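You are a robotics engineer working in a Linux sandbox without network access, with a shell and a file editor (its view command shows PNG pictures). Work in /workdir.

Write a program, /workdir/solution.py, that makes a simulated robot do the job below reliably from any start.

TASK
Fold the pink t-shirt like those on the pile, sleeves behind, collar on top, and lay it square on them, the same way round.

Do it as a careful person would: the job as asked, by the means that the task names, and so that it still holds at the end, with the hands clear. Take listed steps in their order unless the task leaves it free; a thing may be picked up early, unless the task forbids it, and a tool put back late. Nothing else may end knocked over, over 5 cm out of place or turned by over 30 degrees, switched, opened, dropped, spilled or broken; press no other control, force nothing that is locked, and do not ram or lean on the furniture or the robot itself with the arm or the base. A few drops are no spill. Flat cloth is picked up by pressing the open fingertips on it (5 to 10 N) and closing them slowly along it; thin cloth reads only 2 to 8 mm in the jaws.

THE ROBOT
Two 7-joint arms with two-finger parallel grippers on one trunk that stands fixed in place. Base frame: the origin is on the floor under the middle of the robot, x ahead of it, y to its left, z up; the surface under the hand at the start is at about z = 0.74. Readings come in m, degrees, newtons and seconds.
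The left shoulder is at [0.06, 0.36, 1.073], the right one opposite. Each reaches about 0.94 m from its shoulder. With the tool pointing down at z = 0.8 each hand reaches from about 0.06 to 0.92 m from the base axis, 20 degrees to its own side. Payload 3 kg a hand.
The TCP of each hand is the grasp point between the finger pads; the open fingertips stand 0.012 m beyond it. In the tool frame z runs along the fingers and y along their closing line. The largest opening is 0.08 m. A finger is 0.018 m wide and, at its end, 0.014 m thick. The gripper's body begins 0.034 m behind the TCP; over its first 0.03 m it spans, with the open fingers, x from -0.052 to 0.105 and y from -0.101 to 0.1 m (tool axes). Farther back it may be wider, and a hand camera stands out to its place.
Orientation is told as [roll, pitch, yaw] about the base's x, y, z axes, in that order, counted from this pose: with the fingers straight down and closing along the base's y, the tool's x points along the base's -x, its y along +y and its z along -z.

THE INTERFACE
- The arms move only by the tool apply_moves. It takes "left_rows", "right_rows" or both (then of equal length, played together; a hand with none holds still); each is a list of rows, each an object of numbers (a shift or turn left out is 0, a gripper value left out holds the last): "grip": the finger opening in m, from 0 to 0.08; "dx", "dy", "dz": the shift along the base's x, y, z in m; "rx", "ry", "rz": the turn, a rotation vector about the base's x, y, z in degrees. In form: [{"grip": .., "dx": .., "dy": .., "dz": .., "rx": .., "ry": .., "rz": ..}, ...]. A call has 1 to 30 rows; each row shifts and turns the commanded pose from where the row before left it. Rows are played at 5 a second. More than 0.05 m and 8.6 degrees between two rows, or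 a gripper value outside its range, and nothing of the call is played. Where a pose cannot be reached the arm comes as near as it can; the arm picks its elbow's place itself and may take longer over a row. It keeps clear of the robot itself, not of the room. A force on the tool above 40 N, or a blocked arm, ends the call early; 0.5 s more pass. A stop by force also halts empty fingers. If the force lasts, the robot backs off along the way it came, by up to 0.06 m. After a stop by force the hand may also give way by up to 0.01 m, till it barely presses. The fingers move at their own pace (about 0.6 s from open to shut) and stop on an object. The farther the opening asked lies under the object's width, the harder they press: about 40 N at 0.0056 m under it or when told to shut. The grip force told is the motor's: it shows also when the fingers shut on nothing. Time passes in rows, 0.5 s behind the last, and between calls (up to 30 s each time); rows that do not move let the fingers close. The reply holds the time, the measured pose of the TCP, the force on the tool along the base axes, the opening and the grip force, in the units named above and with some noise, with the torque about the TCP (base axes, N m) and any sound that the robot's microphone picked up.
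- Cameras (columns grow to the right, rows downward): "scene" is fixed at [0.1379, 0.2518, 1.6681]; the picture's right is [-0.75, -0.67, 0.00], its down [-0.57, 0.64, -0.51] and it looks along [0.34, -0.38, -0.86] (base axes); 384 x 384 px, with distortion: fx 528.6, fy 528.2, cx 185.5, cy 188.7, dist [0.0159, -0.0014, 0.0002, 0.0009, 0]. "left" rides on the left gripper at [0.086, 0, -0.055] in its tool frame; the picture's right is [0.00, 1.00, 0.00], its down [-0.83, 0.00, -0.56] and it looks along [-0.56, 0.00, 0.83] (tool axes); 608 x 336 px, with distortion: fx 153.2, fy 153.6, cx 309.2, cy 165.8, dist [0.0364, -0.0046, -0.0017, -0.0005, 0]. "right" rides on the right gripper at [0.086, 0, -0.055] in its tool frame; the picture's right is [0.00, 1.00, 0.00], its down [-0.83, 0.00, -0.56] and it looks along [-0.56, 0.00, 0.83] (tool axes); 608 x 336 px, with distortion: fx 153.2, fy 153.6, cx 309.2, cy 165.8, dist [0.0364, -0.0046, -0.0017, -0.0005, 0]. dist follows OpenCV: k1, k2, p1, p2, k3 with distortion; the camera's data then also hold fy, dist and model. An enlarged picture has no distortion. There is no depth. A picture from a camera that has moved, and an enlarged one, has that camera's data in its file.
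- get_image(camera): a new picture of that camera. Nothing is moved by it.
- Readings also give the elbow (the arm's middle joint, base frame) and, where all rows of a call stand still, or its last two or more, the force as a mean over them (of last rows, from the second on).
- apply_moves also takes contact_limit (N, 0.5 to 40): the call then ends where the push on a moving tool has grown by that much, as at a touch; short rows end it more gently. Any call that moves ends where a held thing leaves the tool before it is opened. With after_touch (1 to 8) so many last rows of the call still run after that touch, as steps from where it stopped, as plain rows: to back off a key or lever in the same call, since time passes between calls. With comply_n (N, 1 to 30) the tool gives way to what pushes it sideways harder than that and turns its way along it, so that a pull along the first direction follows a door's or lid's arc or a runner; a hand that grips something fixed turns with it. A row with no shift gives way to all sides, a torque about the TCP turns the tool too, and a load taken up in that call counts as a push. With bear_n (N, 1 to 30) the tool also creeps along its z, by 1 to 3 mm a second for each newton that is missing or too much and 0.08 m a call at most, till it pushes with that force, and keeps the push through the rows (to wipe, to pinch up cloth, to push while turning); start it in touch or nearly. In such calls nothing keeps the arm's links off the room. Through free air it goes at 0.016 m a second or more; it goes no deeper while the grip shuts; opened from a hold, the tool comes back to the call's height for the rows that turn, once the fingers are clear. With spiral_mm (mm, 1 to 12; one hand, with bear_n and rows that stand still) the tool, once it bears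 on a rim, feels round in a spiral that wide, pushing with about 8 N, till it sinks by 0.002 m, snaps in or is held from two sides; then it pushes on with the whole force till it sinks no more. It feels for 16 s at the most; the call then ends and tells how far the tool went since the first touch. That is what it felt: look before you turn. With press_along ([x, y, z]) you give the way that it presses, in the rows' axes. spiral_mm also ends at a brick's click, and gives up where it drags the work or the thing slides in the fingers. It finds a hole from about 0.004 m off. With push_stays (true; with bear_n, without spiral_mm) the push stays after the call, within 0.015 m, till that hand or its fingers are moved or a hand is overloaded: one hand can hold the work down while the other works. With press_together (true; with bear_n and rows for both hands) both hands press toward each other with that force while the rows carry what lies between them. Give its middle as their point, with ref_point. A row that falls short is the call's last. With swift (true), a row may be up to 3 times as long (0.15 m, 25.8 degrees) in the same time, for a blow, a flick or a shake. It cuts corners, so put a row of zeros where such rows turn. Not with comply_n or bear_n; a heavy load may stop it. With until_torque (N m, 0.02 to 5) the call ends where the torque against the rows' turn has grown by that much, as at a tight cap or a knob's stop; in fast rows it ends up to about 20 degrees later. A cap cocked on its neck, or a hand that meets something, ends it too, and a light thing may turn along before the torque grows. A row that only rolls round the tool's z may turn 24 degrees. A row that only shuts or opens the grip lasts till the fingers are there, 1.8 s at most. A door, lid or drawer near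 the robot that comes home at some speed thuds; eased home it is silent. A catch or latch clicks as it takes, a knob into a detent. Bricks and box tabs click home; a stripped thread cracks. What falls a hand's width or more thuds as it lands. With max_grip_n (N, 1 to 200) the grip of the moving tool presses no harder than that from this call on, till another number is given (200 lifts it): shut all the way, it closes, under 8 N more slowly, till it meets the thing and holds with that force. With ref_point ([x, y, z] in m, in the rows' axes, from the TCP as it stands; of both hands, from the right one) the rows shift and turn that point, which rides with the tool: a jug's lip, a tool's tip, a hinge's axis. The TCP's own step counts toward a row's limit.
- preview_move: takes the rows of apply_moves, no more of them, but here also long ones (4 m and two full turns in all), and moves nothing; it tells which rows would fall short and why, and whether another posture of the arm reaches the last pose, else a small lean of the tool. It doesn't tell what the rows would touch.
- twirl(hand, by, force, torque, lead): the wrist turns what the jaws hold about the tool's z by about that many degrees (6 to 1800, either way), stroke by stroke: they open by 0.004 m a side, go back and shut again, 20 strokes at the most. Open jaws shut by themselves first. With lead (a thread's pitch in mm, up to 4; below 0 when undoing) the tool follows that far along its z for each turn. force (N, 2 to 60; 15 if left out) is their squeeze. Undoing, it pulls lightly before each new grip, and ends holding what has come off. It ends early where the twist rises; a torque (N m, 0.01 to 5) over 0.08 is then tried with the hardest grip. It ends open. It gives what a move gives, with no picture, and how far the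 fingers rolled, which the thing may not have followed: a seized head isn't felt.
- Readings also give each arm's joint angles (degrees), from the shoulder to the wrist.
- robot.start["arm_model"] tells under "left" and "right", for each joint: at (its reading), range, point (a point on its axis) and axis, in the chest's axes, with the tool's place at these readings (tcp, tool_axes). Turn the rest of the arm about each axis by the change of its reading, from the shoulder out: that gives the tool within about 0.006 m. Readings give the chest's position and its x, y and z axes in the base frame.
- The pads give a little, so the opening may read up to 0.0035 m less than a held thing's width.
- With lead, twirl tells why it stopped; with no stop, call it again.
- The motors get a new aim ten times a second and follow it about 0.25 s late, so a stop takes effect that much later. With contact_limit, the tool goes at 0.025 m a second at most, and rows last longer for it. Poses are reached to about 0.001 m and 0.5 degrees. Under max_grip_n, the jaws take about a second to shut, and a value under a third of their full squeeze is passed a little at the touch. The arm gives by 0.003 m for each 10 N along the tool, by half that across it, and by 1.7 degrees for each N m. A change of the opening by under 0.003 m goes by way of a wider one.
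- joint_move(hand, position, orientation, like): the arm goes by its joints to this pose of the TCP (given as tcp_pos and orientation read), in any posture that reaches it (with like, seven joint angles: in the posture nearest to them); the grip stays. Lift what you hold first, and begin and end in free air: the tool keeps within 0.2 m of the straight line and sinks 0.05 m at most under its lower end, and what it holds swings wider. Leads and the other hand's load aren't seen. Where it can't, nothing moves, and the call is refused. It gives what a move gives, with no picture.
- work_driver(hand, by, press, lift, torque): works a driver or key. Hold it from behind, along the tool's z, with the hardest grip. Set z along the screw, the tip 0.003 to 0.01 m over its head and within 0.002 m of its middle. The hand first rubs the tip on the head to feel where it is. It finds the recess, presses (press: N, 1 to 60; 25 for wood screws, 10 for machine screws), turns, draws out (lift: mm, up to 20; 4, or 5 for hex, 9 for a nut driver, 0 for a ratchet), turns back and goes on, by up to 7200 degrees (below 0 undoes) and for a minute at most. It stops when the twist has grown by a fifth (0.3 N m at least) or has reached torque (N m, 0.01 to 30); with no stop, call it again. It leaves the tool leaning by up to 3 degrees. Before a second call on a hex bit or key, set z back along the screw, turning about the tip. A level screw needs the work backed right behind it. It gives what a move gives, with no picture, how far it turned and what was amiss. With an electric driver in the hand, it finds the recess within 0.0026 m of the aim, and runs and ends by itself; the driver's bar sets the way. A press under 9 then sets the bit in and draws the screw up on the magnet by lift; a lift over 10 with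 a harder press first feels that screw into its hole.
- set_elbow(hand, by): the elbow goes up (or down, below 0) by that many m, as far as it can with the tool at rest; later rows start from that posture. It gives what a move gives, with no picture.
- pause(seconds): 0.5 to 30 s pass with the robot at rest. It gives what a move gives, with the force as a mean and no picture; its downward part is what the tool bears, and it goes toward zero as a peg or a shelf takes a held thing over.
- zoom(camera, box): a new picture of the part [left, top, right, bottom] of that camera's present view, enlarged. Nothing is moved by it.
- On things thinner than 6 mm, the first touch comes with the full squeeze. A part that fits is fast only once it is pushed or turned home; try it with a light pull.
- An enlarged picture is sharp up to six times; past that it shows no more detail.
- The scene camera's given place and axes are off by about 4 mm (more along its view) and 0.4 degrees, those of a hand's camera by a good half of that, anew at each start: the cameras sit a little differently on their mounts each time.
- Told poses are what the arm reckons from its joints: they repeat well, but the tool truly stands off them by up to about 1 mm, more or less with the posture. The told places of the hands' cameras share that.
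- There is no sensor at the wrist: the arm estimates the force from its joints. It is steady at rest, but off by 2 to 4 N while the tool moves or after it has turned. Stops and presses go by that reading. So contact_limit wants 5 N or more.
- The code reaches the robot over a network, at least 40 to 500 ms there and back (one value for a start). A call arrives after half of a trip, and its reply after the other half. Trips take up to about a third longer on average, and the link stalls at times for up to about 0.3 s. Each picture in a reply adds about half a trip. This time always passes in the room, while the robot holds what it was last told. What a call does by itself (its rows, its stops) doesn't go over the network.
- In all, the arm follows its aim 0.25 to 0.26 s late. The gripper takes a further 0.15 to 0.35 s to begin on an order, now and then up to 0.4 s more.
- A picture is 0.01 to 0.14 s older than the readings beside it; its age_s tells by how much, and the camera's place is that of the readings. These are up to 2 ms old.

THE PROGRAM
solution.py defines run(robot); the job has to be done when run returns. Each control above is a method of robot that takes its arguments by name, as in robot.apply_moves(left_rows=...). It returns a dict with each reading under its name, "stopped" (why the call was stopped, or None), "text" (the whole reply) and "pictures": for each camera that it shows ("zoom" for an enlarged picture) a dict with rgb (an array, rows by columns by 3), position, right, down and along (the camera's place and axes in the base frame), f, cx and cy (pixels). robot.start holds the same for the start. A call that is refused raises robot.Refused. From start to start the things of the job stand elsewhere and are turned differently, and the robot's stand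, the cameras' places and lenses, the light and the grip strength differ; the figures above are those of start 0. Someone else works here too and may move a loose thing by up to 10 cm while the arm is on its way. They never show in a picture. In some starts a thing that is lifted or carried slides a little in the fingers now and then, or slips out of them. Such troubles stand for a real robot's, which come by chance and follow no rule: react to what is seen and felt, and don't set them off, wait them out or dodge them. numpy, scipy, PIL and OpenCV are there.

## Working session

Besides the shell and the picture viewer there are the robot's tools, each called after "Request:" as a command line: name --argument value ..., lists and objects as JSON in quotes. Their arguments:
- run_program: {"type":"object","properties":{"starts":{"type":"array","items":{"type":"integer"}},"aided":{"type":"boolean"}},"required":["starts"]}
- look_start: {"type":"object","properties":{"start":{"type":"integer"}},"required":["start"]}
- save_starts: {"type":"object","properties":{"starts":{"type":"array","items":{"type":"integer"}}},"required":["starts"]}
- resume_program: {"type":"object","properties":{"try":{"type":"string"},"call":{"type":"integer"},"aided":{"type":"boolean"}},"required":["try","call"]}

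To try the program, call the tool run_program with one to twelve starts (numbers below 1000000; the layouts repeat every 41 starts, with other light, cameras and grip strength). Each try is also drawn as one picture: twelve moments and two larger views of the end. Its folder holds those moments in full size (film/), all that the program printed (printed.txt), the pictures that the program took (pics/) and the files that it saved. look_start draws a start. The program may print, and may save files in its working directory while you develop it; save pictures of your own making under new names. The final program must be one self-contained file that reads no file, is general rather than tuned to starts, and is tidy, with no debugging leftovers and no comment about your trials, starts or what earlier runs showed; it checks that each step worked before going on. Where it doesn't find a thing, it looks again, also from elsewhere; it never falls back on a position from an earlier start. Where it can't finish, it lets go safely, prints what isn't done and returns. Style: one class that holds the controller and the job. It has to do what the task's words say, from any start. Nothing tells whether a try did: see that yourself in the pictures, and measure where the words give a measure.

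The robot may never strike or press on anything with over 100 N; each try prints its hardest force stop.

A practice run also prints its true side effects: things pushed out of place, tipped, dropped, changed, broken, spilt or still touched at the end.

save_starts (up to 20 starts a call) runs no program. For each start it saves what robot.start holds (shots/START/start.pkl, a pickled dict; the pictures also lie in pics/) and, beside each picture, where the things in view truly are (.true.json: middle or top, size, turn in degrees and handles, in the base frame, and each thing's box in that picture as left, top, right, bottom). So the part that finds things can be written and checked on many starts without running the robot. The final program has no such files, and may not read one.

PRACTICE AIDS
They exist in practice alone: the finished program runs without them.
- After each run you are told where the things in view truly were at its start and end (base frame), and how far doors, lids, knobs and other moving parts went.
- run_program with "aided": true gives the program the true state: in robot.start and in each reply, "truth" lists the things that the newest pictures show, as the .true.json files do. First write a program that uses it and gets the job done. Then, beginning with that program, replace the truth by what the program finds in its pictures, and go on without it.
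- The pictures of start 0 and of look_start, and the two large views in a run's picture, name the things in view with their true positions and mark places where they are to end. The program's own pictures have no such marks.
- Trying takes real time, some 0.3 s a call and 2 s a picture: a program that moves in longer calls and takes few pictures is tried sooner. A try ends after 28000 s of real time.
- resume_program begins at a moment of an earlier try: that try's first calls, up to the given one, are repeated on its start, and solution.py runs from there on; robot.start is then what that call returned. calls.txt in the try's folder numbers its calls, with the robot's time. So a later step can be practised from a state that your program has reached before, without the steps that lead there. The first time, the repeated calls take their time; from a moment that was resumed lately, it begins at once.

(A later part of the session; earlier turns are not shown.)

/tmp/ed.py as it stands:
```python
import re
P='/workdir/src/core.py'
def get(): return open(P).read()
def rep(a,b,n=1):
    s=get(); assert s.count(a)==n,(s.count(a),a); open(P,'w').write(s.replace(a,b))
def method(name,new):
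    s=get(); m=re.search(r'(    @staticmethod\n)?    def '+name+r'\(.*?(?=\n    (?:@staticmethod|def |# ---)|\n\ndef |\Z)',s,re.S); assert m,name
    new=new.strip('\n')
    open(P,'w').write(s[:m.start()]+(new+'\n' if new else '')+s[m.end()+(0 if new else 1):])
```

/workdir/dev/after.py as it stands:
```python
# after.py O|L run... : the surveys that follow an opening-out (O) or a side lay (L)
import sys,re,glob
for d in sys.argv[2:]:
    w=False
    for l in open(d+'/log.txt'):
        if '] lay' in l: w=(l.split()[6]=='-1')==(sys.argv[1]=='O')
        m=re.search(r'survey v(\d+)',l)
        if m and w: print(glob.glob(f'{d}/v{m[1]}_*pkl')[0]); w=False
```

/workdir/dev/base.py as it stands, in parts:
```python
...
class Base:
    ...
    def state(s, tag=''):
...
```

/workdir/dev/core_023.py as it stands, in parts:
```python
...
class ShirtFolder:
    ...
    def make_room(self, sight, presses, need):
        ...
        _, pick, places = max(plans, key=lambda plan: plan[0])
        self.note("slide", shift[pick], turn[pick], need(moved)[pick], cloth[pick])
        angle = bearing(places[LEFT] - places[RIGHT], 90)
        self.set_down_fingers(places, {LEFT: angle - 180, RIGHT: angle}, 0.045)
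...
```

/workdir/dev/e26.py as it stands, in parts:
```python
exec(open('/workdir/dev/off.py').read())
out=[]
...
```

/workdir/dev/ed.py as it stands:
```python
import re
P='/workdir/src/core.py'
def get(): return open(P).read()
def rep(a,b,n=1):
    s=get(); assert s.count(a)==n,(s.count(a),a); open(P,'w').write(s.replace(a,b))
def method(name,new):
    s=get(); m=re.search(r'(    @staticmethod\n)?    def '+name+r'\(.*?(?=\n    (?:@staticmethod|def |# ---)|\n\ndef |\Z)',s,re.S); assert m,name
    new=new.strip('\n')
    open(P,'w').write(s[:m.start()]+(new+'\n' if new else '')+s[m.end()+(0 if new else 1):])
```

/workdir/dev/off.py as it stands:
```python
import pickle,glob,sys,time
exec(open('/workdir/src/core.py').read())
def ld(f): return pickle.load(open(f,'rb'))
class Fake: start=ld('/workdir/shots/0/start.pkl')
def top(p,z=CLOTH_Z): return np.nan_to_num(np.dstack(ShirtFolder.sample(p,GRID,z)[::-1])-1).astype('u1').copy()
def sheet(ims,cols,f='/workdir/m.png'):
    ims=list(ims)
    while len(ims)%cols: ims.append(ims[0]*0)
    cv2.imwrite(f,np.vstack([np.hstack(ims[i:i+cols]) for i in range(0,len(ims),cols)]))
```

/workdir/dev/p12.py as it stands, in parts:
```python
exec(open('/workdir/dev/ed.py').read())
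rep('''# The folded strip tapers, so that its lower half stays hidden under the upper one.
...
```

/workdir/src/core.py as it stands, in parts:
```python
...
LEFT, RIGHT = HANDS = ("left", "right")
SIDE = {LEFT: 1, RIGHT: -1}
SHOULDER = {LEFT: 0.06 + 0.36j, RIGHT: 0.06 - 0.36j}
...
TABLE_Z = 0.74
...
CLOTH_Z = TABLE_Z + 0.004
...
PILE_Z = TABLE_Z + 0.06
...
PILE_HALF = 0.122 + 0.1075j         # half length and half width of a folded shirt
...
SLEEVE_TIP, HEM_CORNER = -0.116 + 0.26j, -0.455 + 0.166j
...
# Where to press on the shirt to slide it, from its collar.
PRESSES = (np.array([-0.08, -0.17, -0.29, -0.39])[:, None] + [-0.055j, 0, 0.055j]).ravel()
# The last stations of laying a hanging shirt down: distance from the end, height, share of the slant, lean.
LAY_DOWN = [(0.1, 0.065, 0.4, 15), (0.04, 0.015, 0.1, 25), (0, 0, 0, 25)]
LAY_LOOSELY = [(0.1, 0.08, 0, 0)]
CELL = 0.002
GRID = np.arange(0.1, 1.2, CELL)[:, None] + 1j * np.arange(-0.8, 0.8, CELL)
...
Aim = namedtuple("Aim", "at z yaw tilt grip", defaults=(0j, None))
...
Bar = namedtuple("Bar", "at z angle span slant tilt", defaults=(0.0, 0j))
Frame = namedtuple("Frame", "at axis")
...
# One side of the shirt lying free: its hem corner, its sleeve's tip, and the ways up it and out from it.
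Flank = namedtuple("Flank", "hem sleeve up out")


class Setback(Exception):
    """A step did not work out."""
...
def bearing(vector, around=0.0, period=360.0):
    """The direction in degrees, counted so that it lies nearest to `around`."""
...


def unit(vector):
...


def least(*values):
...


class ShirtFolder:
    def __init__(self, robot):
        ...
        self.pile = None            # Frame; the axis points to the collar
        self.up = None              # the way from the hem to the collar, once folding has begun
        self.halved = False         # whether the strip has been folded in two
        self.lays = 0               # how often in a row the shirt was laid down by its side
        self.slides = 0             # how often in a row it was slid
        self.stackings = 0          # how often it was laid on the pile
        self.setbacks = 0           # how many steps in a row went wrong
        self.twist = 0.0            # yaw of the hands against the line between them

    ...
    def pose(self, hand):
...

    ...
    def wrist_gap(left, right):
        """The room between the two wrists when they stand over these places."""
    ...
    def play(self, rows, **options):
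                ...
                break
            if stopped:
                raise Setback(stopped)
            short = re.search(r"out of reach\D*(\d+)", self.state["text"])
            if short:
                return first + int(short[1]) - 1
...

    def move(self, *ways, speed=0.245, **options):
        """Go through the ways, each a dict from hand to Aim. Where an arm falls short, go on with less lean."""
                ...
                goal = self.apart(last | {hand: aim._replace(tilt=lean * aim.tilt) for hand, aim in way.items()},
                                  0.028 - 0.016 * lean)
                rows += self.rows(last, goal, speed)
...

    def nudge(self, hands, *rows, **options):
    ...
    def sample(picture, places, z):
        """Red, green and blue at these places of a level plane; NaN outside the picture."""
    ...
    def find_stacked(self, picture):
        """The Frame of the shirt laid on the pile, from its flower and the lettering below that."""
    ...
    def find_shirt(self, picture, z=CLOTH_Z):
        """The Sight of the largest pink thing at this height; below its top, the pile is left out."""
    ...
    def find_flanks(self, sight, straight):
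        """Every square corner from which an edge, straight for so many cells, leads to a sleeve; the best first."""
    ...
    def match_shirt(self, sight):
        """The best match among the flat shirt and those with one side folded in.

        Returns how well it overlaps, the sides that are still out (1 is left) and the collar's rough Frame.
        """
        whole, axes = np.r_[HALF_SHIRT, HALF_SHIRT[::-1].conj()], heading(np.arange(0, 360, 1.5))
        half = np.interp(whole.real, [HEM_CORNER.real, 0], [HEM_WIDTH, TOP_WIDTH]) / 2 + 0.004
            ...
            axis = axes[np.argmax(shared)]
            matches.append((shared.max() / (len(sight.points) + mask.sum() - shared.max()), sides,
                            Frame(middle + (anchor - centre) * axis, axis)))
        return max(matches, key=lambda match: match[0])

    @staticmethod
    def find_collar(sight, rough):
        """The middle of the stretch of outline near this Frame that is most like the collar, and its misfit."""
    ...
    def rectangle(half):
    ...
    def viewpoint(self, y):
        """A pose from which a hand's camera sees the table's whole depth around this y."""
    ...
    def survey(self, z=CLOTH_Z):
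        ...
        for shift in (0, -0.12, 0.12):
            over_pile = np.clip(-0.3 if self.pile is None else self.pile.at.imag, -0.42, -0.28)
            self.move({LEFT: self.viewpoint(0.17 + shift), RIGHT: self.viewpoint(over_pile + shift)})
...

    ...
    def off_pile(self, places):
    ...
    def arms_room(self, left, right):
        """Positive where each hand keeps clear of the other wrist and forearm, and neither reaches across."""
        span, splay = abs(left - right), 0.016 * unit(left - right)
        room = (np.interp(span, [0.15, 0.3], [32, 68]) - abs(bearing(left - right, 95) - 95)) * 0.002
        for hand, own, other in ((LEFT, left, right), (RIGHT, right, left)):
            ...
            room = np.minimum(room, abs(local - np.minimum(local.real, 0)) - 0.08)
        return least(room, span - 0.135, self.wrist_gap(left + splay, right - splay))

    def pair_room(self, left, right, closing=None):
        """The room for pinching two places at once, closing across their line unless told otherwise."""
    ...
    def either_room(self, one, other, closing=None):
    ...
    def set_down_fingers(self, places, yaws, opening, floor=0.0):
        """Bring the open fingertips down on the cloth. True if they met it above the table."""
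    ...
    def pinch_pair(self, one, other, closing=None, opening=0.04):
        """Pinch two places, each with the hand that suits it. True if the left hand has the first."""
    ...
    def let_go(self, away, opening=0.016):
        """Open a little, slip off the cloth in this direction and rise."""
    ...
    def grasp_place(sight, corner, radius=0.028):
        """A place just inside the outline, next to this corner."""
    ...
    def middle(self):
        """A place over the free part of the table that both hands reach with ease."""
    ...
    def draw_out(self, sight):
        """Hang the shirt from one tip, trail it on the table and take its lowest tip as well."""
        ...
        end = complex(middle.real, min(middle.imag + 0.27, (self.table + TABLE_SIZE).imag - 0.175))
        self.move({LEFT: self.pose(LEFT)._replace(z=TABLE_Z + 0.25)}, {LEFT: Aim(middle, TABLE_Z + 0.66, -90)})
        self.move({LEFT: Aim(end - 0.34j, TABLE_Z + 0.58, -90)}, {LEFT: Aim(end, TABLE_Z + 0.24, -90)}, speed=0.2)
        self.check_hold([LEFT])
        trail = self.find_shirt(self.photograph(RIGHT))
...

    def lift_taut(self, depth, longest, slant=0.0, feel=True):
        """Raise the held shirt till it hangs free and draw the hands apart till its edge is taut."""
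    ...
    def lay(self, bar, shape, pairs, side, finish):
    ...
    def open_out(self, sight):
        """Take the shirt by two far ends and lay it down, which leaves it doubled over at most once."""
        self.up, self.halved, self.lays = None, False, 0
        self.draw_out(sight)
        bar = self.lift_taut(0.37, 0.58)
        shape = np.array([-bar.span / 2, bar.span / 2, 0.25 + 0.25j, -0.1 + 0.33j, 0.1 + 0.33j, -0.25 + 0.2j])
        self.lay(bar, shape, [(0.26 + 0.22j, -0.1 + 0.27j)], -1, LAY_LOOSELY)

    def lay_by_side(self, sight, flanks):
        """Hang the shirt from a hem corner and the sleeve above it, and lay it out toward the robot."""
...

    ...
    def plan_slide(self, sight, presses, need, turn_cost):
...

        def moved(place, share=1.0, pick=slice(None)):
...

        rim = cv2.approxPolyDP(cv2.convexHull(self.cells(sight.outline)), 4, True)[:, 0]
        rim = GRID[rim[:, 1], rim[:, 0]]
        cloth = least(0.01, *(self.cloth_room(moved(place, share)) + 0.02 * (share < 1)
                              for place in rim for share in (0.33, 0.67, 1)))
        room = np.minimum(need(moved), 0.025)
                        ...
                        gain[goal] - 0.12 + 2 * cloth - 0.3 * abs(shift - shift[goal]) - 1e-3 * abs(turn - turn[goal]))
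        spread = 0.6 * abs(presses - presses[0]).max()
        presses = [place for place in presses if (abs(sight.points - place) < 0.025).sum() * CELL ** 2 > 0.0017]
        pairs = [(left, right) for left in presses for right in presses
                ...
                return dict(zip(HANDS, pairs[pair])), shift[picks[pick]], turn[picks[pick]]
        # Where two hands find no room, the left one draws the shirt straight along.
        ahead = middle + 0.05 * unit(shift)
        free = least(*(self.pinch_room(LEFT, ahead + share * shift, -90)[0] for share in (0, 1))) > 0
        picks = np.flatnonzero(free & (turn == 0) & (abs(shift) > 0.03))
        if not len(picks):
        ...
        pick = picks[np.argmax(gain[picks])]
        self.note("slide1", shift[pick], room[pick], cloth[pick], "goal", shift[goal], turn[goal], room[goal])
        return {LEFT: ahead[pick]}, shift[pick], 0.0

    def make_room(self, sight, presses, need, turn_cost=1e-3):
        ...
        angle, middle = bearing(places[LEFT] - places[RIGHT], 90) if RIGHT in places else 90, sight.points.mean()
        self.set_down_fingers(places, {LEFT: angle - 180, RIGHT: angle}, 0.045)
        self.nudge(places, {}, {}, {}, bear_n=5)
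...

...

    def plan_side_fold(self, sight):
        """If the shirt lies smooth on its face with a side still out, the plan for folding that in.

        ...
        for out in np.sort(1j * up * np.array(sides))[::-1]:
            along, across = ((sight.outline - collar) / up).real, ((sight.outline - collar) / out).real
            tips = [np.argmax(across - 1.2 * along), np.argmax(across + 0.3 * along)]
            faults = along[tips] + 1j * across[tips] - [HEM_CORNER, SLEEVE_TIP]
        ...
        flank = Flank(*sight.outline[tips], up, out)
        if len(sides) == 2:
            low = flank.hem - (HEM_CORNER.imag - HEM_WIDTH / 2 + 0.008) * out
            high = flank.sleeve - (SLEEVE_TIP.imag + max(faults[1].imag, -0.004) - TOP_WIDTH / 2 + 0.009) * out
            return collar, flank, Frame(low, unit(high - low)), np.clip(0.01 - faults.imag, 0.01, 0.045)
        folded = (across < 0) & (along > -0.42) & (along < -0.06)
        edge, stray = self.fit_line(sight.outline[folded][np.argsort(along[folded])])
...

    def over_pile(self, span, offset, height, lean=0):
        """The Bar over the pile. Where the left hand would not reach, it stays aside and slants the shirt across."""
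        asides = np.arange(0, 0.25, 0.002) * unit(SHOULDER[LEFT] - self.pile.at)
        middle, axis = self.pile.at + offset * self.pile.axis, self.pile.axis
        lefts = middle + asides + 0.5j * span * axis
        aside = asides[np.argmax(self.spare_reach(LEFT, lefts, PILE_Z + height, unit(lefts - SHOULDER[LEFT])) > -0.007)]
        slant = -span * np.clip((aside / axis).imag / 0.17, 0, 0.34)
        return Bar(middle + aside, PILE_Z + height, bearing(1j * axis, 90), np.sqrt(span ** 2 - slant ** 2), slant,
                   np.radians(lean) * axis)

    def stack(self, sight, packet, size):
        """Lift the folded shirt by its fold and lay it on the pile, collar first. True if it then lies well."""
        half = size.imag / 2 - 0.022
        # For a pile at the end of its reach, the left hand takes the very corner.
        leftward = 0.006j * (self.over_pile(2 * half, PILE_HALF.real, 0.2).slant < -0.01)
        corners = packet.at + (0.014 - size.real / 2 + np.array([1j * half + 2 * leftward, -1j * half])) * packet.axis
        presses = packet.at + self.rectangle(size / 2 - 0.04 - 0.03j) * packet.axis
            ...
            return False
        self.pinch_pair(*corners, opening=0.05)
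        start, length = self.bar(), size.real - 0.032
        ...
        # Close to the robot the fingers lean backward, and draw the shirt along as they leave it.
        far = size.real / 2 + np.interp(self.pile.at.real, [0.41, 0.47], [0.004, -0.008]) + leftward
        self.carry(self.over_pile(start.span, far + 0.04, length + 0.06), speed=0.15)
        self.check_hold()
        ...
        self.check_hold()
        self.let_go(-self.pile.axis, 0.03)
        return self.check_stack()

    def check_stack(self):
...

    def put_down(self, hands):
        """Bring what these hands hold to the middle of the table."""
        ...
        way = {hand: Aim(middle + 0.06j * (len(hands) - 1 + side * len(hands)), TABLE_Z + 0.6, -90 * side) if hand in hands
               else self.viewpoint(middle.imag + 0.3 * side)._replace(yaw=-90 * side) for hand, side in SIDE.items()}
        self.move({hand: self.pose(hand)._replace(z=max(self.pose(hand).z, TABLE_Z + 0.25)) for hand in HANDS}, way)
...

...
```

```bash
cd /workdir && cat > /tmp/ed1.py <<'E'
exec(open('/workdir/dev/ed.py').read())
rep('''PRESSES = (np.array([-0.08, -0.17, -0.29, -0.39])[:, None] + [-0.055j, 0, 0.055j]).ravel()
''','''PRESSES = np.r_[np.add.outer([-0.08, -0.17, -0.29, -0.39], [-0.055j, 0, 0.055j]).ravel(),
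                np.add.outer([-0.1, -0.37], [-0.115j, 0.115j]).ravel()]
''')
rep('''        self.up = None              # the way''','''        self.pile_home = None       # where the pile stood, if it had to be drawn nearer
        self.up = None              # the way''')
rep('''        self.lays = 0               # how often in a row the shirt was laid down by its side
''','''        self.lays = []              # by which edges the shirt was laid down since it was last opened out
''')
rep('''        self.stackings = 0          # how often it was laid on the pile
''','')
rep('''            if stopped:
                raise Setback(stopped)
            short = re.search(r"out of reach\\D*(\\d+)", self.state["text"])
''','''            if stopped and "other arm" not in stopped:
                raise Setback(stopped)
            short = re.search(r"(?:stopped in|out of reach)\\D*(\\d+)", stopped or self.state["text"])
''')
rep("0.028 - 0.016 * lean)","0.04 - 0.024 * lean)")
method('unwind','''
    def unwind(self, twist=45):
        """Bring an arm whose shoulder, elbow or wrist has wandered off back to its upright posture."""
        for hand in HANDS:
            aim = self.pose(hand)
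            out = unit(aim.at - SHOULDER[hand])
            elbow = (complex(*self.state[hand + "_elbow"][:2]) - SHOULDER[hand]) / out
            joints = self.state[hand + "_joint angles"]
            if abs(elbow.imag) > 0.08 or abs(joints[2]) > twist or abs(joints[4]) > 70:
                swing = -SIDE[hand] * bearing(out)
                self.note("unwind", hand, joints)
                self.state = self.robot.joint_move(
                    hand=hand, position=self.state[hand + "_tcp_pos"], orientation=self.state[hand + "_orientation"],
                    like=[swing, 10, 0, 90, 0, 90, SIDE[hand] * aim.yaw + swing])
''')
rep('''        span, splay = abs(left - right), 0.016 * unit(left - right)
''','''        span = abs(left - right)
''')
rep("self.wrist_gap(left + splay, right - splay))","self.wrist_gap(left, right) + 0.006)")
rep('''{LEFT: Aim(middle, TABLE_Z + 0.66, -90)})
''','''{LEFT: Aim(middle, TABLE_Z + 0.66, -90)})
        self.unwind(20)
''')
rep('''        self.up, self.halved, self.lays = None, False, 0
        self.draw_out(sight)''','''        self.up, self.halved, self.lays = None, False, []
        self.draw_out(sight)''')
rep('''-1, LAY_LOOSELY)
''','''-1, LAY_LOOSELY)
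        self.lays.append("ends")
''')
method('lay_by_side','''
    def take_edge(self, sight, one, other, name):
        """Pinch these two corners. Returns 1 if the left hand has the first, else -1; None after a slide instead."""
        places = [self.grasp_place(sight, corner) for corner in (one, other)]
        rim = self.hull(sight, 0.02)
        rim = np.r_[rim, (rim + np.roll(rim, 1)) / 2]
        if self.make_room(sight, 0.62 * rim + 0.38 * sight.points.mean(),
                          lambda moved: self.either_room(*map(moved, places))):
            return None
        self.lays.append(name)
        self.note("take", name)
        return 1 if self.pinch_pair(*places) else -1

    def lay_by_side(self, sight, flank):
        """Hang the shirt from a sleeve and the hem corner below it, and lay it out toward the robot."""
        collar = self.take_edge(sight, flank.sleeve, flank.hem, "side")
        if collar:
            bar = self.lift_taut(0.46, 0.342, collar * 0.05, False)
            shape = np.array([-0.18, 0.18, 0.27 + 0.21j, 0.24 + 0.32j, 0.06 + 0.47j, -0.26 + 0.32j])
            shape = collar * shape.real + 1j * shape.imag
            self.lay(bar, shape, [shape[:2], shape[-2:] - 0.03j], 1, LAY_DOWN)

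    def lay_by_edge(self, sight, one, other, name):
        """Hang the shirt from two neighbouring corners, best those of the hem, and lay it out toward the robot."""
        if self.take_edge(sight, one, other, name):
            bar = self.lift_taut(0.46, 0.55)
            shape = np.array([bar.span / 2, 0.25 + 0.33j, 0.06 + 0.46j])
            self.lay(bar, np.r_[shape, -shape.conj()], [shape[:2]], 1, LAY_DOWN)

    def spread(self, sight, match):
        """Lay the shirt down anew by the edge that promises most."""
        # The other sleeve may show halfway up the side.
        flanks = self.find_flanks(sight, 105) or self.find_flanks(sight, 55)[:1]
        # Laid by its near side, the shirt keeps the same face up; laid by the far one, it turns over.
        good = [flank for flank in flanks if (flank.out.real > 0) == (sight.flower is not None)]
        if len(self.lays) > 6:
            return self.open_out(sight)
        if good and sight.flower is not None:
            return self.lay_by_side(sight, good[0])
        # Pleats that one way of hanging leaves in the cloth fall out in the other.
        if match.overlap > 0.8 and len(match.sides) == 2 and self.lays[-1:] != ["hem"]:
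            return self.lay_by_edge(sight, *(self.flank_of(sight, match.collar.axis, side).hem for side in (1, -1)), "hem")
        if flanks:
            return self.lay_by_side(sight, (good or flanks)[0])
        corners = self.hull(sight, 0.03)
        edge = min(zip(corners, np.roll(corners, 1)), key=lambda edge: abs(abs(edge[0] - edge[1]) - 0.345))
        if self.lays == ["ends"] and 0.24 < abs(edge[0] - edge[1]) < 0.45:
            return self.lay_by_edge(sight, *edge, "corners")
        return self.open_out(sight)
''')
rep('''Flank = namedtuple("Flank", "hem sleeve up out")
''','''Flank = namedtuple("Flank", "hem sleeve up out")
# How well a flat shirt fits, which of its sides are still out (1 is left), and its collar's rough Frame.
Match = namedtuple("Match", "overlap sides collar")
''')
rep('''        """The best match among the flat shirt and those with one side folded in.

        Returns how well it overlaps, the sides that are still out (1 is left) and the collar's rough Frame.
        """
''','''        """The best Match among the flat shirt and those with one side folded in."""
''')
rep('''            matches.append((shared.max() / (len(sight.points) + mask.sum() - shared.max()), sides,
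                            Frame(middle + (anchor - centre) * axis, axis)))
        return max(matches, key=lambda match: match[0])
''','''            matches.append(Match(shared.max() / (len(sight.points) + mask.sum() - shared.max()), sides,
                                 Frame(middle + (anchor - centre) * axis, axis)))
        return max(matches, key=lambda match: match.overlap)

    @staticmethod
    def flank_of(sight, up, side):
        """The Flank on this side of a flat shirt."""
        out = 1j * side * up
        along, across = (sight.outline / up).real, (sight.outline / out).real
        return Flank(*sight.outline[[np.argmax(across - 1.2 * along), np.argmax(across + 0.3 * along)]], up, out)

    def hull(self, sight, tolerance):
        """The shirt's outermost corners, in their order round it."""
        cells = cv2.approxPolyDP(cv2.convexHull(self.cells(sight.outline)), tolerance / CELL, True)[:, 0]
        return GRID[cells[:, 1], cells[:, 0]]
''')
rep('''        rim = cv2.approxPolyDP(cv2.convexHull(self.cells(sight.outline)), 4, True)[:, 0]
        rim = GRID[rim[:, 1], rim[:, 0]]
''','')
rep("for place in rim for share in (0.33, 0.67, 1)))","for place in self.hull(sight, 0.008) for share in (0.33, 0.67, 1)))")
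rep('''        spread = 0.6 * abs(presses - presses[0]).max()
''','''        spread = 0.52 * abs(presses - presses[:, None]).max()
''')
rep('''        # Where two hands find no room, the left one draws the shirt straight along.
''','''        # Where two hands find no room, the left one draws the shirt along.
''')
rep('''free & (turn == 0) & (abs(shift) > 0.03))''','''free & (abs(turn) < 25) & (abs(shift) + 0.003 * abs(turn) > 0.03))''')
rep('''ahead = middle + 0.05 * unit(shift)''','''ahead = middle + np.minimum(abs(shift), 0.05) * unit(shift)''')
rep('''self.note("slide1", shift[pick], room''','''self.note("slide1", shift[pick], turn[pick], room''')
rep('''shift[pick], 0.0
''','''shift[pick], turn[pick]
''')
rep('''{LEFT: angle - 180, RIGHT: angle}, 0.045)''','''{LEFT: angle - 180, RIGHT: angle}, 0.045 if RIGHT in places else 0.08)''')
s=get(); a=s.index('    def plan_side_fold'); b=s.index('        if len(sides) == 2:')
rep(s[a:b],'''    def plan_side_fold(self, sight, match):
        """If the shirt lies smooth on its face with a side still out, the plan for folding that in.

        It holds the collar, the Flank, the fold's Frame and how far to pull hem and sleeve outward first.
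        """
        (collar, misfit), up = self.find_collar(sight, match.collar), match.collar.axis
        self.note("match", match.overlap, match.sides, misfit, float(bearing(up)), sight.flower is not None) if match.overlap > 0.8 else None
        if sight.flower is not None or match.overlap < 0.89 or misfit > 0.0095 + 0.002 * len(match.sides):
            return None
        # The side nearest to the robot comes last in this loop, and is the one to fold.
        for flank in sorted((self.flank_of(sight, up, side) for side in match.sides), key=lambda flank: -flank.out.real):
            tips, out = np.array([flank.hem, flank.sleeve]) - collar, flank.out
            faults = (tips / up).real + 1j * (tips / out).real - [HEM_CORNER, SLEEVE_TIP]
            if (abs(faults.real) > 0.055).any() or (faults.imag < [-0.075, -0.04]).any():
                self.note("faults", faults)
                return None
''')
rep("        if len(sides) == 2:\n","        if len(match.sides) == 2:\n")
rep('''        folded = (across < 0) &''','''        along, across = ((sight.outline - collar) / up).real, ((sight.outline - collar) / out).real
        folded = (across < 0) &''')
method('over_pile','''
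    def over_pile(self, span, offset, height, lean=0):
        """The Bar across the pile, this far ahead of its middle."""
        at, axis = self.pile
        return Bar(at + offset * axis, PILE_Z + height, bearing(1j * axis, 90), span, tilt=np.radians(lean) * axis)

    def slide_pile(self, shift, top):
        """Press on the middle of the pile with the right hand's open fingertips and slide it."""
        self.set_down_fingers({RIGHT: self.pile.at}, {RIGHT: bearing(1j * self.pile.axis, 90)}, 0.08, top - TABLE_Z)
        self.nudge([RIGHT], {}, {}, {}, bear_n=14)
        down = self.pose(RIGHT)
        self.move({RIGHT: down._replace(at=down.at + shift)}, speed=0.04, bear_n=14)
        self.nudge([RIGHT], {"dz": 0.03}, {"dz": 0.045})
        self.pile = self.pile._replace(at=self.pile.at + shift)
        self.note("pile slid", shift)
''')
s=get(); a=s.index('        half = size.imag / 2 - 0.022'); b=s.index('        self.pinch_pair(*corners, opening=0.05)')
rep(s[a:b],'''        corners = packet.at + self.rectangle(size / 2 - 0.014 - 0.022j)[1:3] * packet.axis
        presses = packet.at + self.rectangle(size / 2 - 0.04 - 0.03j) * packet.axis
        # A pile whose far left corner is beyond the left hand's reach is drawn nearer for the time.
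        out = self.pile.at + PILE_HALF * self.pile.axis - SHOULDER[LEFT]
        shift = (0.9 * unit(out) - out) * (abs(out) > 0.925)
        if self.make_room(sight, presses, lambda moved: least(self.pair_room(*map(moved, corners)),
                                                              self.off_pile(moved(packet.at) - shift) - 0.14), 2e-4):
            return False
        if shift:
            self.pile_home = self.pile_home or self.pile.at
            self.slide_pile(shift, PILE_Z - 0.004)
            return False
''')
rep(" + leftward\n","\n")
rep('''        self.let_go(-self.pile.axis, 0.03)
        return self.check_stack()
''','''        self.let_go(-self.pile.axis, 0.03)
        return self.finish()
''')
method('check_stack','''
    def inspect(self):
        """Look straight down on the pile. Returns the Sight of it all and the Frame of the shirt on top, if any."""
        self.move({LEFT: self.viewpoint(0.17),
                   RIGHT: Aim(self.pile.at, 1.18, bearing(1j * self.pile.axis, 90), grip=0.08)})
        self.unwind()
        picture = self.photograph(RIGHT)
        sight = self.find_shirt(picture, PILE_Z + 0.016)
        if sight is None:
            raise Setback("the pile is not to be seen")
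        return sight, self.find_stacked(picture)

    def lies_square(self, sight, packet):
        """Whether the shirt keeps to the pile's size, edges and direction."""
        if packet is None:
            return False
        local = (sight.outline - self.pile.at) / self.pile.axis
        edges = np.sort([[local.real, local.imag], [-local.real, -local.imag]])[..., -8]
        overhang = edges - [PILE_HALF.real, PILE_HALF.imag]
        error = max(overhang.max(), overhang.sum(axis=0).max() - 0.006, abs(packet.at - self.pile.at) - 0.005,
                    0.13 * abs(packet.axis - self.pile.axis))
        self.note("stack", error, (packet.at - self.pile.at) / self.pile.axis, float(bearing(packet.axis / self.pile.axis)), overhang.T.ravel())
        return error < 0.0235

    def finish(self):
        """Check the shirt on the pile and put a pile that was moved back. A shirt that lies badly is taken off."""
        sight, packet = self.inspect()
        square, late = self.lies_square(sight, packet), self.state["t"] > self.limit - 300
        for _ in range(3):
            if self.pile_home and abs(self.pile_home - self.pile.at) > 0.025 and (square or late):
                offset = packet.at - self.pile.at if packet else 0
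                self.slide_pile(self.pile_home - self.pile.at, PILE_Z + 0.006)
                sight, packet = self.inspect()
                if packet:
                    self.pile = self.pile._replace(at=packet.at - offset)
                square = self.lies_square(sight, packet)
        if not square and not late:
            place = self.pile.at + 0.05 * unit(sight.points.mean() - self.pile.at)
            self.pinch({RIGHT: place}, {RIGHT: bearing(1j * self.pile.axis, 90)}, 0.06, PILE_Z - TABLE_Z + 0.002)
            self.up = None
            raise Setback("the shirt did not lie square on the pile")
        if not square:
            print("The shirt is on the pile, but does not lie square on it.")
        return True
''')
s=get(); a=s.index('            return self.check_stack()'); b=s.index('    def put_down')
rep(s[a:b],'''            return self.finish()
        if self.setbacks % 4 == 3:
            return self.open_out(sight)
        if self.up:
            box, size = self.fit_box(sight, self.up)
            fill = len(sight.points) * CELL ** 2 / (size.real * size.imag)
            self.note("box", box.at, float(bearing(box.axis)), size, fill, sight.flower and (sight.flower - box.at) / box.axis)
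            if self.halved and size.real > 0.44:
                self.halved, box = False, box._replace(axis=-box.axis)
            if fill > (0.8 if self.halved else 0.85) and 0.178 < size.imag < 0.236:
                self.up = box.axis
                if self.halved and abs(size.real - 0.247) < 0.022 and sight.flower is not None:
                    return self.stack(sight, box, size)
                if size.real > 0.44 and not self.halved:
                    return self.fold_across(sight, box, size)
        self.up, self.halved = None, False
        match = self.match_shirt(sight)
        plan = self.plan_side_fold(sight, match)
        return self.fold_side(sight, *plan) if plan else self.spread(sight, match)

''')
rep('''else self.viewpoint(middle.imag + 0.3 * side)._replace(yaw=-90 * side) for''','''else Aim(middle + 0.3j * side, TABLE_Z + 0.5, -90 * side) for''')
E
python /tmp/ed1.py && sed -i "s/.replace(\"listcomp\",\"survey\")/.replace(\"listcomp\",\"survey\").replace(\"inspect\",\"check_stack\")/" src/dev.py && grep -n "reach\|SETBACK" runs/032_start24/log.txt | sed -n 1,8p | cut -c1-330; grep -n " pinch" runs/032_start24/log.txt | sed -n 8,9p | cut -c1-250
```

```text
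61:[93 t=231 w=1565] SETBACK the shirt did not lie square on the pile
62:[99 t=245 w=1679] STOP  ['left hand out of reach, approached as far as the arm can: row 2 (row 2: joint 4 at its end (1 is at the shoulder); short by 0.01 m and 3.0 degrees)']
63:[100 t=246 w=1680] STOP  ['left hand out of reach, approached as far as the arm can: row 1 (row 1: joint 4 at its end (1 is at the shoulder); short by 0.022 m and 6.0 degrees)']
64:[101 t=248 w=1682] STOP  ['left hand out of reach, approached as far as the arm can: row 1 (row 1: joint 4 at its end (1 is at the shoulder); short by 0.022 m and 7.0 degrees)']
65:[101 t=248 w=1682] SETBACK a pose was out of reach
66:[102 t=249 w=1683] STOP  ['left hand out of reach, approached as far as the arm can: row 1 (row 1: the arm is stretched; short by 0.005 m and 0.0 degrees)']
67:[104 t=252 w=1684] STOP  ['left hand out of reach, approached as far as the arm can: row 1 (row 1: the arm is stretched; short by 0.039 m and 0.0 degrees)']
160:[269 t=698 w=4246] SETBACK the fingers hold no cloth
59:[93 t=231 w=1565] pinch l:[0.569,0.1699,1.2707] [0,18,0] q[19,-2,6,115] F[1,-1,0] o=0.08 r:[0.4518,-0.2686,0.8213] [0,0,87] q[39,-23,13,16] F[0,-1,7] o=0.004
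71:[111 t=272 w=1781] pinch l:[0.5882,0.0339,0.7607] [0,0,-146] q[11,20,-26,33] F[0,1,6] o=0.0065 r:[0.5705,-0.2793,1.2705] [0,18,0] q[33,-28,6,114] F[-1,-2,1] o=0.08
```

```bash
cd /workdir && cat > /tmp/ed2.py <<'E'
exec(open('/workdir/dev/ed.py').read())
method('take_edge','''
    @staticmethod
    def face_down(sight, one, other):
        """How far the hands have to turn to take these corners so that the shirt comes to lie on its face.

        Returns that angle, and 1 if the left hand then has the first corner, else -1.
        """
        # A shirt that lies on the robot's side of the hands is turned over by lifting it and laying it down.
        turns_over = ((sight.points.mean() - one) / (one - other)).imag > 0
        order = 1 if turns_over == (sight.flower is not None) else -1
        return abs(bearing(order * (one - other), 95) - 95), order

    def take_edge(self, sight, one, other, name):
        """Pinch these corners. Returns 1 if the left hand has the first, else -1; None if it slid the shirt instead."""
        turn, order = self.face_down(sight, one, other)
        order = order if turn < 130 else -order
        places = [self.grasp_place(sight, corner) for corner in (one, other)[::order]]
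        rim = self.hull(sight, 0.02)
        presses = 0.62 * np.r_[rim, (rim + np.roll(rim, 1)) / 2] + 0.38 * sight.points.mean()
        if self.make_room(sight, presses, lambda moved: self.pair_room(*map(moved, places))):
            return None
        self.lays.append(name)
        self.note("take", name)
        self.pinch_pair(*places)
        return order
''')
method('spread','''
    def spread(self, sight, match):
        """Lay the shirt down anew by the edge that promises most."""
        if len(self.lays) > 6:
            return self.open_out(sight)
        # Pleats that one way of hanging leaves in the cloth fall out in the other.
        if match.overlap > 0.8 and len(match.sides) == 2 and self.lays[-1:] != ["hem"]:
            hem = [self.flank_of(sight, match.collar.axis, side).hem for side in (1, -1)]
            return self.lay_by_edge(sight, *hem, "hem")
        # The other sleeve may show halfway up the side.
        flanks = self.find_flanks(sight, 105) or self.find_flanks(sight, 55)[:1]
        if flanks:
            return self.lay_by_side(sight, min(flanks, key=lambda flank: self.face_down(sight, *flank[:2])))
        corners = self.hull(sight, 0.03)
        edge = min(zip(corners, np.roll(corners, 1)), key=lambda edge: abs(abs(edge[0] - edge[1]) - 0.345))
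        if self.lays == ["ends"] and 0.24 < abs(edge[0] - edge[1]) < 0.45:
            return self.lay_by_edge(sight, *edge, "corners")
        return self.open_out(sight)
''')
method('pinch_pair','''
    def pinch_pair(self, one, other, closing=None, opening=0.04):
        """Pinch two places, each with the hand that suits it. True if the left hand has the first."""
        in_order = self.pair_room(one, other, closing) >= self.pair_room(other, one, closing)
        left, right = (one, other) if in_order else (other, one)
        angle = bearing(left - right, 90)
        yaw = angle if closing is None else bearing(1j * closing, angle, 180)
        self.twist = yaw - angle
        self.pinch({LEFT: left, RIGHT: right}, {LEFT: yaw - 180, RIGHT: yaw}, opening)
        return in_order
''')
E
python /tmp/ed2.py; cat > dev/e27.py <<'E'
# e27.py lays files: what step() would do, drawn
exec(open('/workdir/dev/off.py').read())
class S(ShirtFolder):
    def note(s,*a): s.N.append(' '.join(str(np.round(x,3) if isinstance(x,(float,complex,np.ndarray)) else x) for x in a))
    def set_down_fingers(s,pl,*a): s.pl=pl; raise Setback('x')
    def survey(s,z): return s.find_shirt(s.p,z)
    def take_edge(s,si,a,b,n): s.E=(a,b,n); return super().take_edge(si,a,b,n)
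ims=[]; size=.8; res=.0036
for f in sorted(sys.argv[2:],key=lambda f:[int(x) for x in re.findall(r'\d+',f)]):
    p=ld(f); s=S(Fake); s.p=p; s.table=p['table']; s.pile=Frame(*p['pile']); s.lays=sys.argv[1].split(','); s.N=[]; s.E=None; s.pl={}
    t=time.process_time()
    try: s.step()
    except Setback as e:
        if str(e)!='x': s.N.append(str(e))
    t=time.process_time()-t
    c=s.find_shirt(p).points.mean(); a=np.arange(size/2,-size/2,-res); Z=c+a[:,None]+1j*a
    im=np.nan_to_num(np.dstack(ShirtFolder.sample(p,Z,CLOTH_Z)[::-1])-1).astype('u1').copy()
    px=lambda q:(round((size/2-(q-c).imag)/res),round((size/2-(q-c).real)/res))
    for h,q in s.pl.items(): cv2.putText(im,h[0].upper(),px(q),0,.4,(255,255,255))
    if s.E: cv2.line(im,px(s.E[0]),px(s.E[1]),(0,255,0))
    cv2.putText(im,f.split('/')[-2][9:]+' '+f.split('/')[-1][:3]+f" {s.E[2] if s.E else ''} {t:.1f}s",(3,12),0,.42,(0,255,255))
    for k,n in enumerate([n for n in s.N if n[:4] not in('take','need','pull')]): cv2.putText(im,n.replace('0.','.')[:40],(3,205+11*k),0,.34,(0,0,0))
    ims.append(im)
sheet(ims,7)
E
python dev/e27.py ends $(python dev/after.py O runs/032_start213 runs/032_start24 runs/032_start26 runs/032_start214 | head -35)
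```

```text
(no output)
```

View /workdir/m.png

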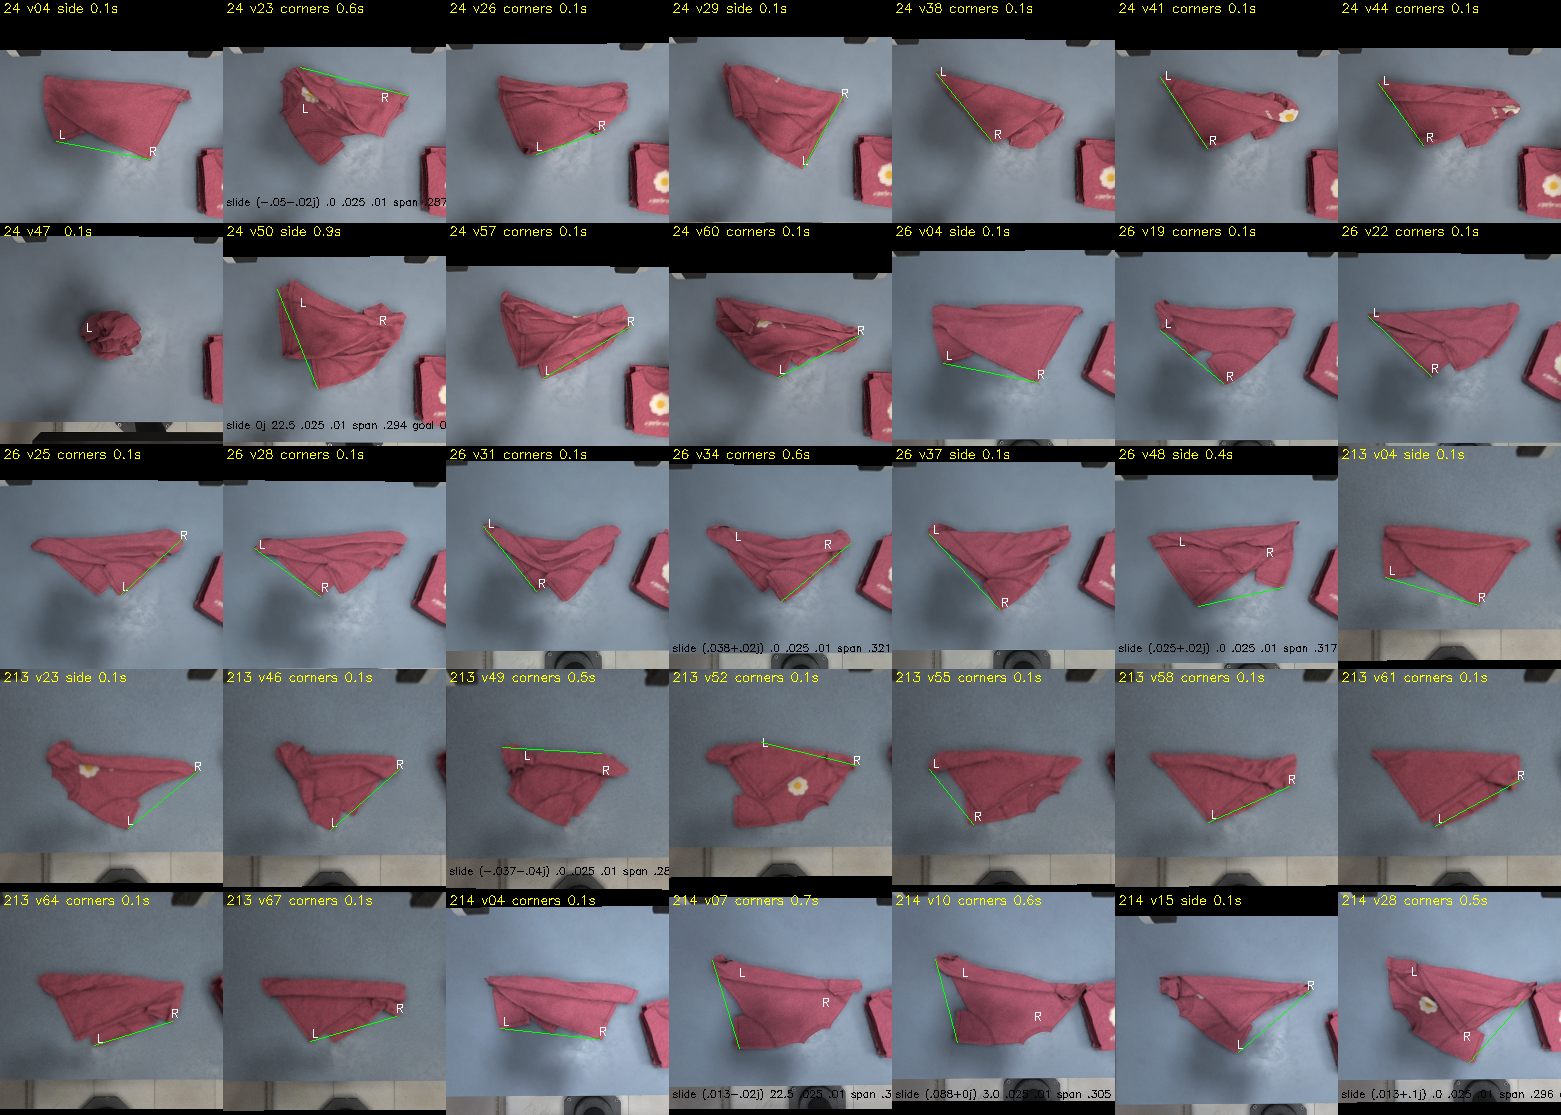

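```bash
cd /workdir && cat > /tmp/ed3.py <<'E'
exec(open('/workdir/dev/ed.py').read())
rep('''        corners = self.hull(sight, 0.03)
        edge = min(zip(corners, np.roll(corners, 1)), key=lambda edge: abs(abs(edge[0] - edge[1]) - 0.345))
''','''        # Just laid down by its ends, the shirt has its free corners toward the robot.
        corners = self.hull(sight, 0.03)
        edge = min(zip(corners, np.roll(corners, 1)),
                   key=lambda edge: abs(abs(edge[0] - edge[1]) - 0.345) + 0.35 * sum(edge).real)
''')
rep("order = order if turn < 130 else -order","order = order if turn < (130 if name == \"hem\" else 100) else -order")
rep("Aim(middle + 0.3j * side, TABLE_Z + 0.5","Aim(middle + 0.26j * side, TABLE_Z + 0.5")
E
python /tmp/ed3.py; python dev/e27.py ends,side $(python dev/after.py L runs/032_start20 runs/032_start21 runs/032_start23 runs/032_start26 runs/032_start28 runs/032_start212 runs/032_start214 | awk 'NR%2==1') runs/032_start28/v33*pkl runs/031_start17[01]/v0[68]_survey_l.pkl
```

```text
(no output)
```

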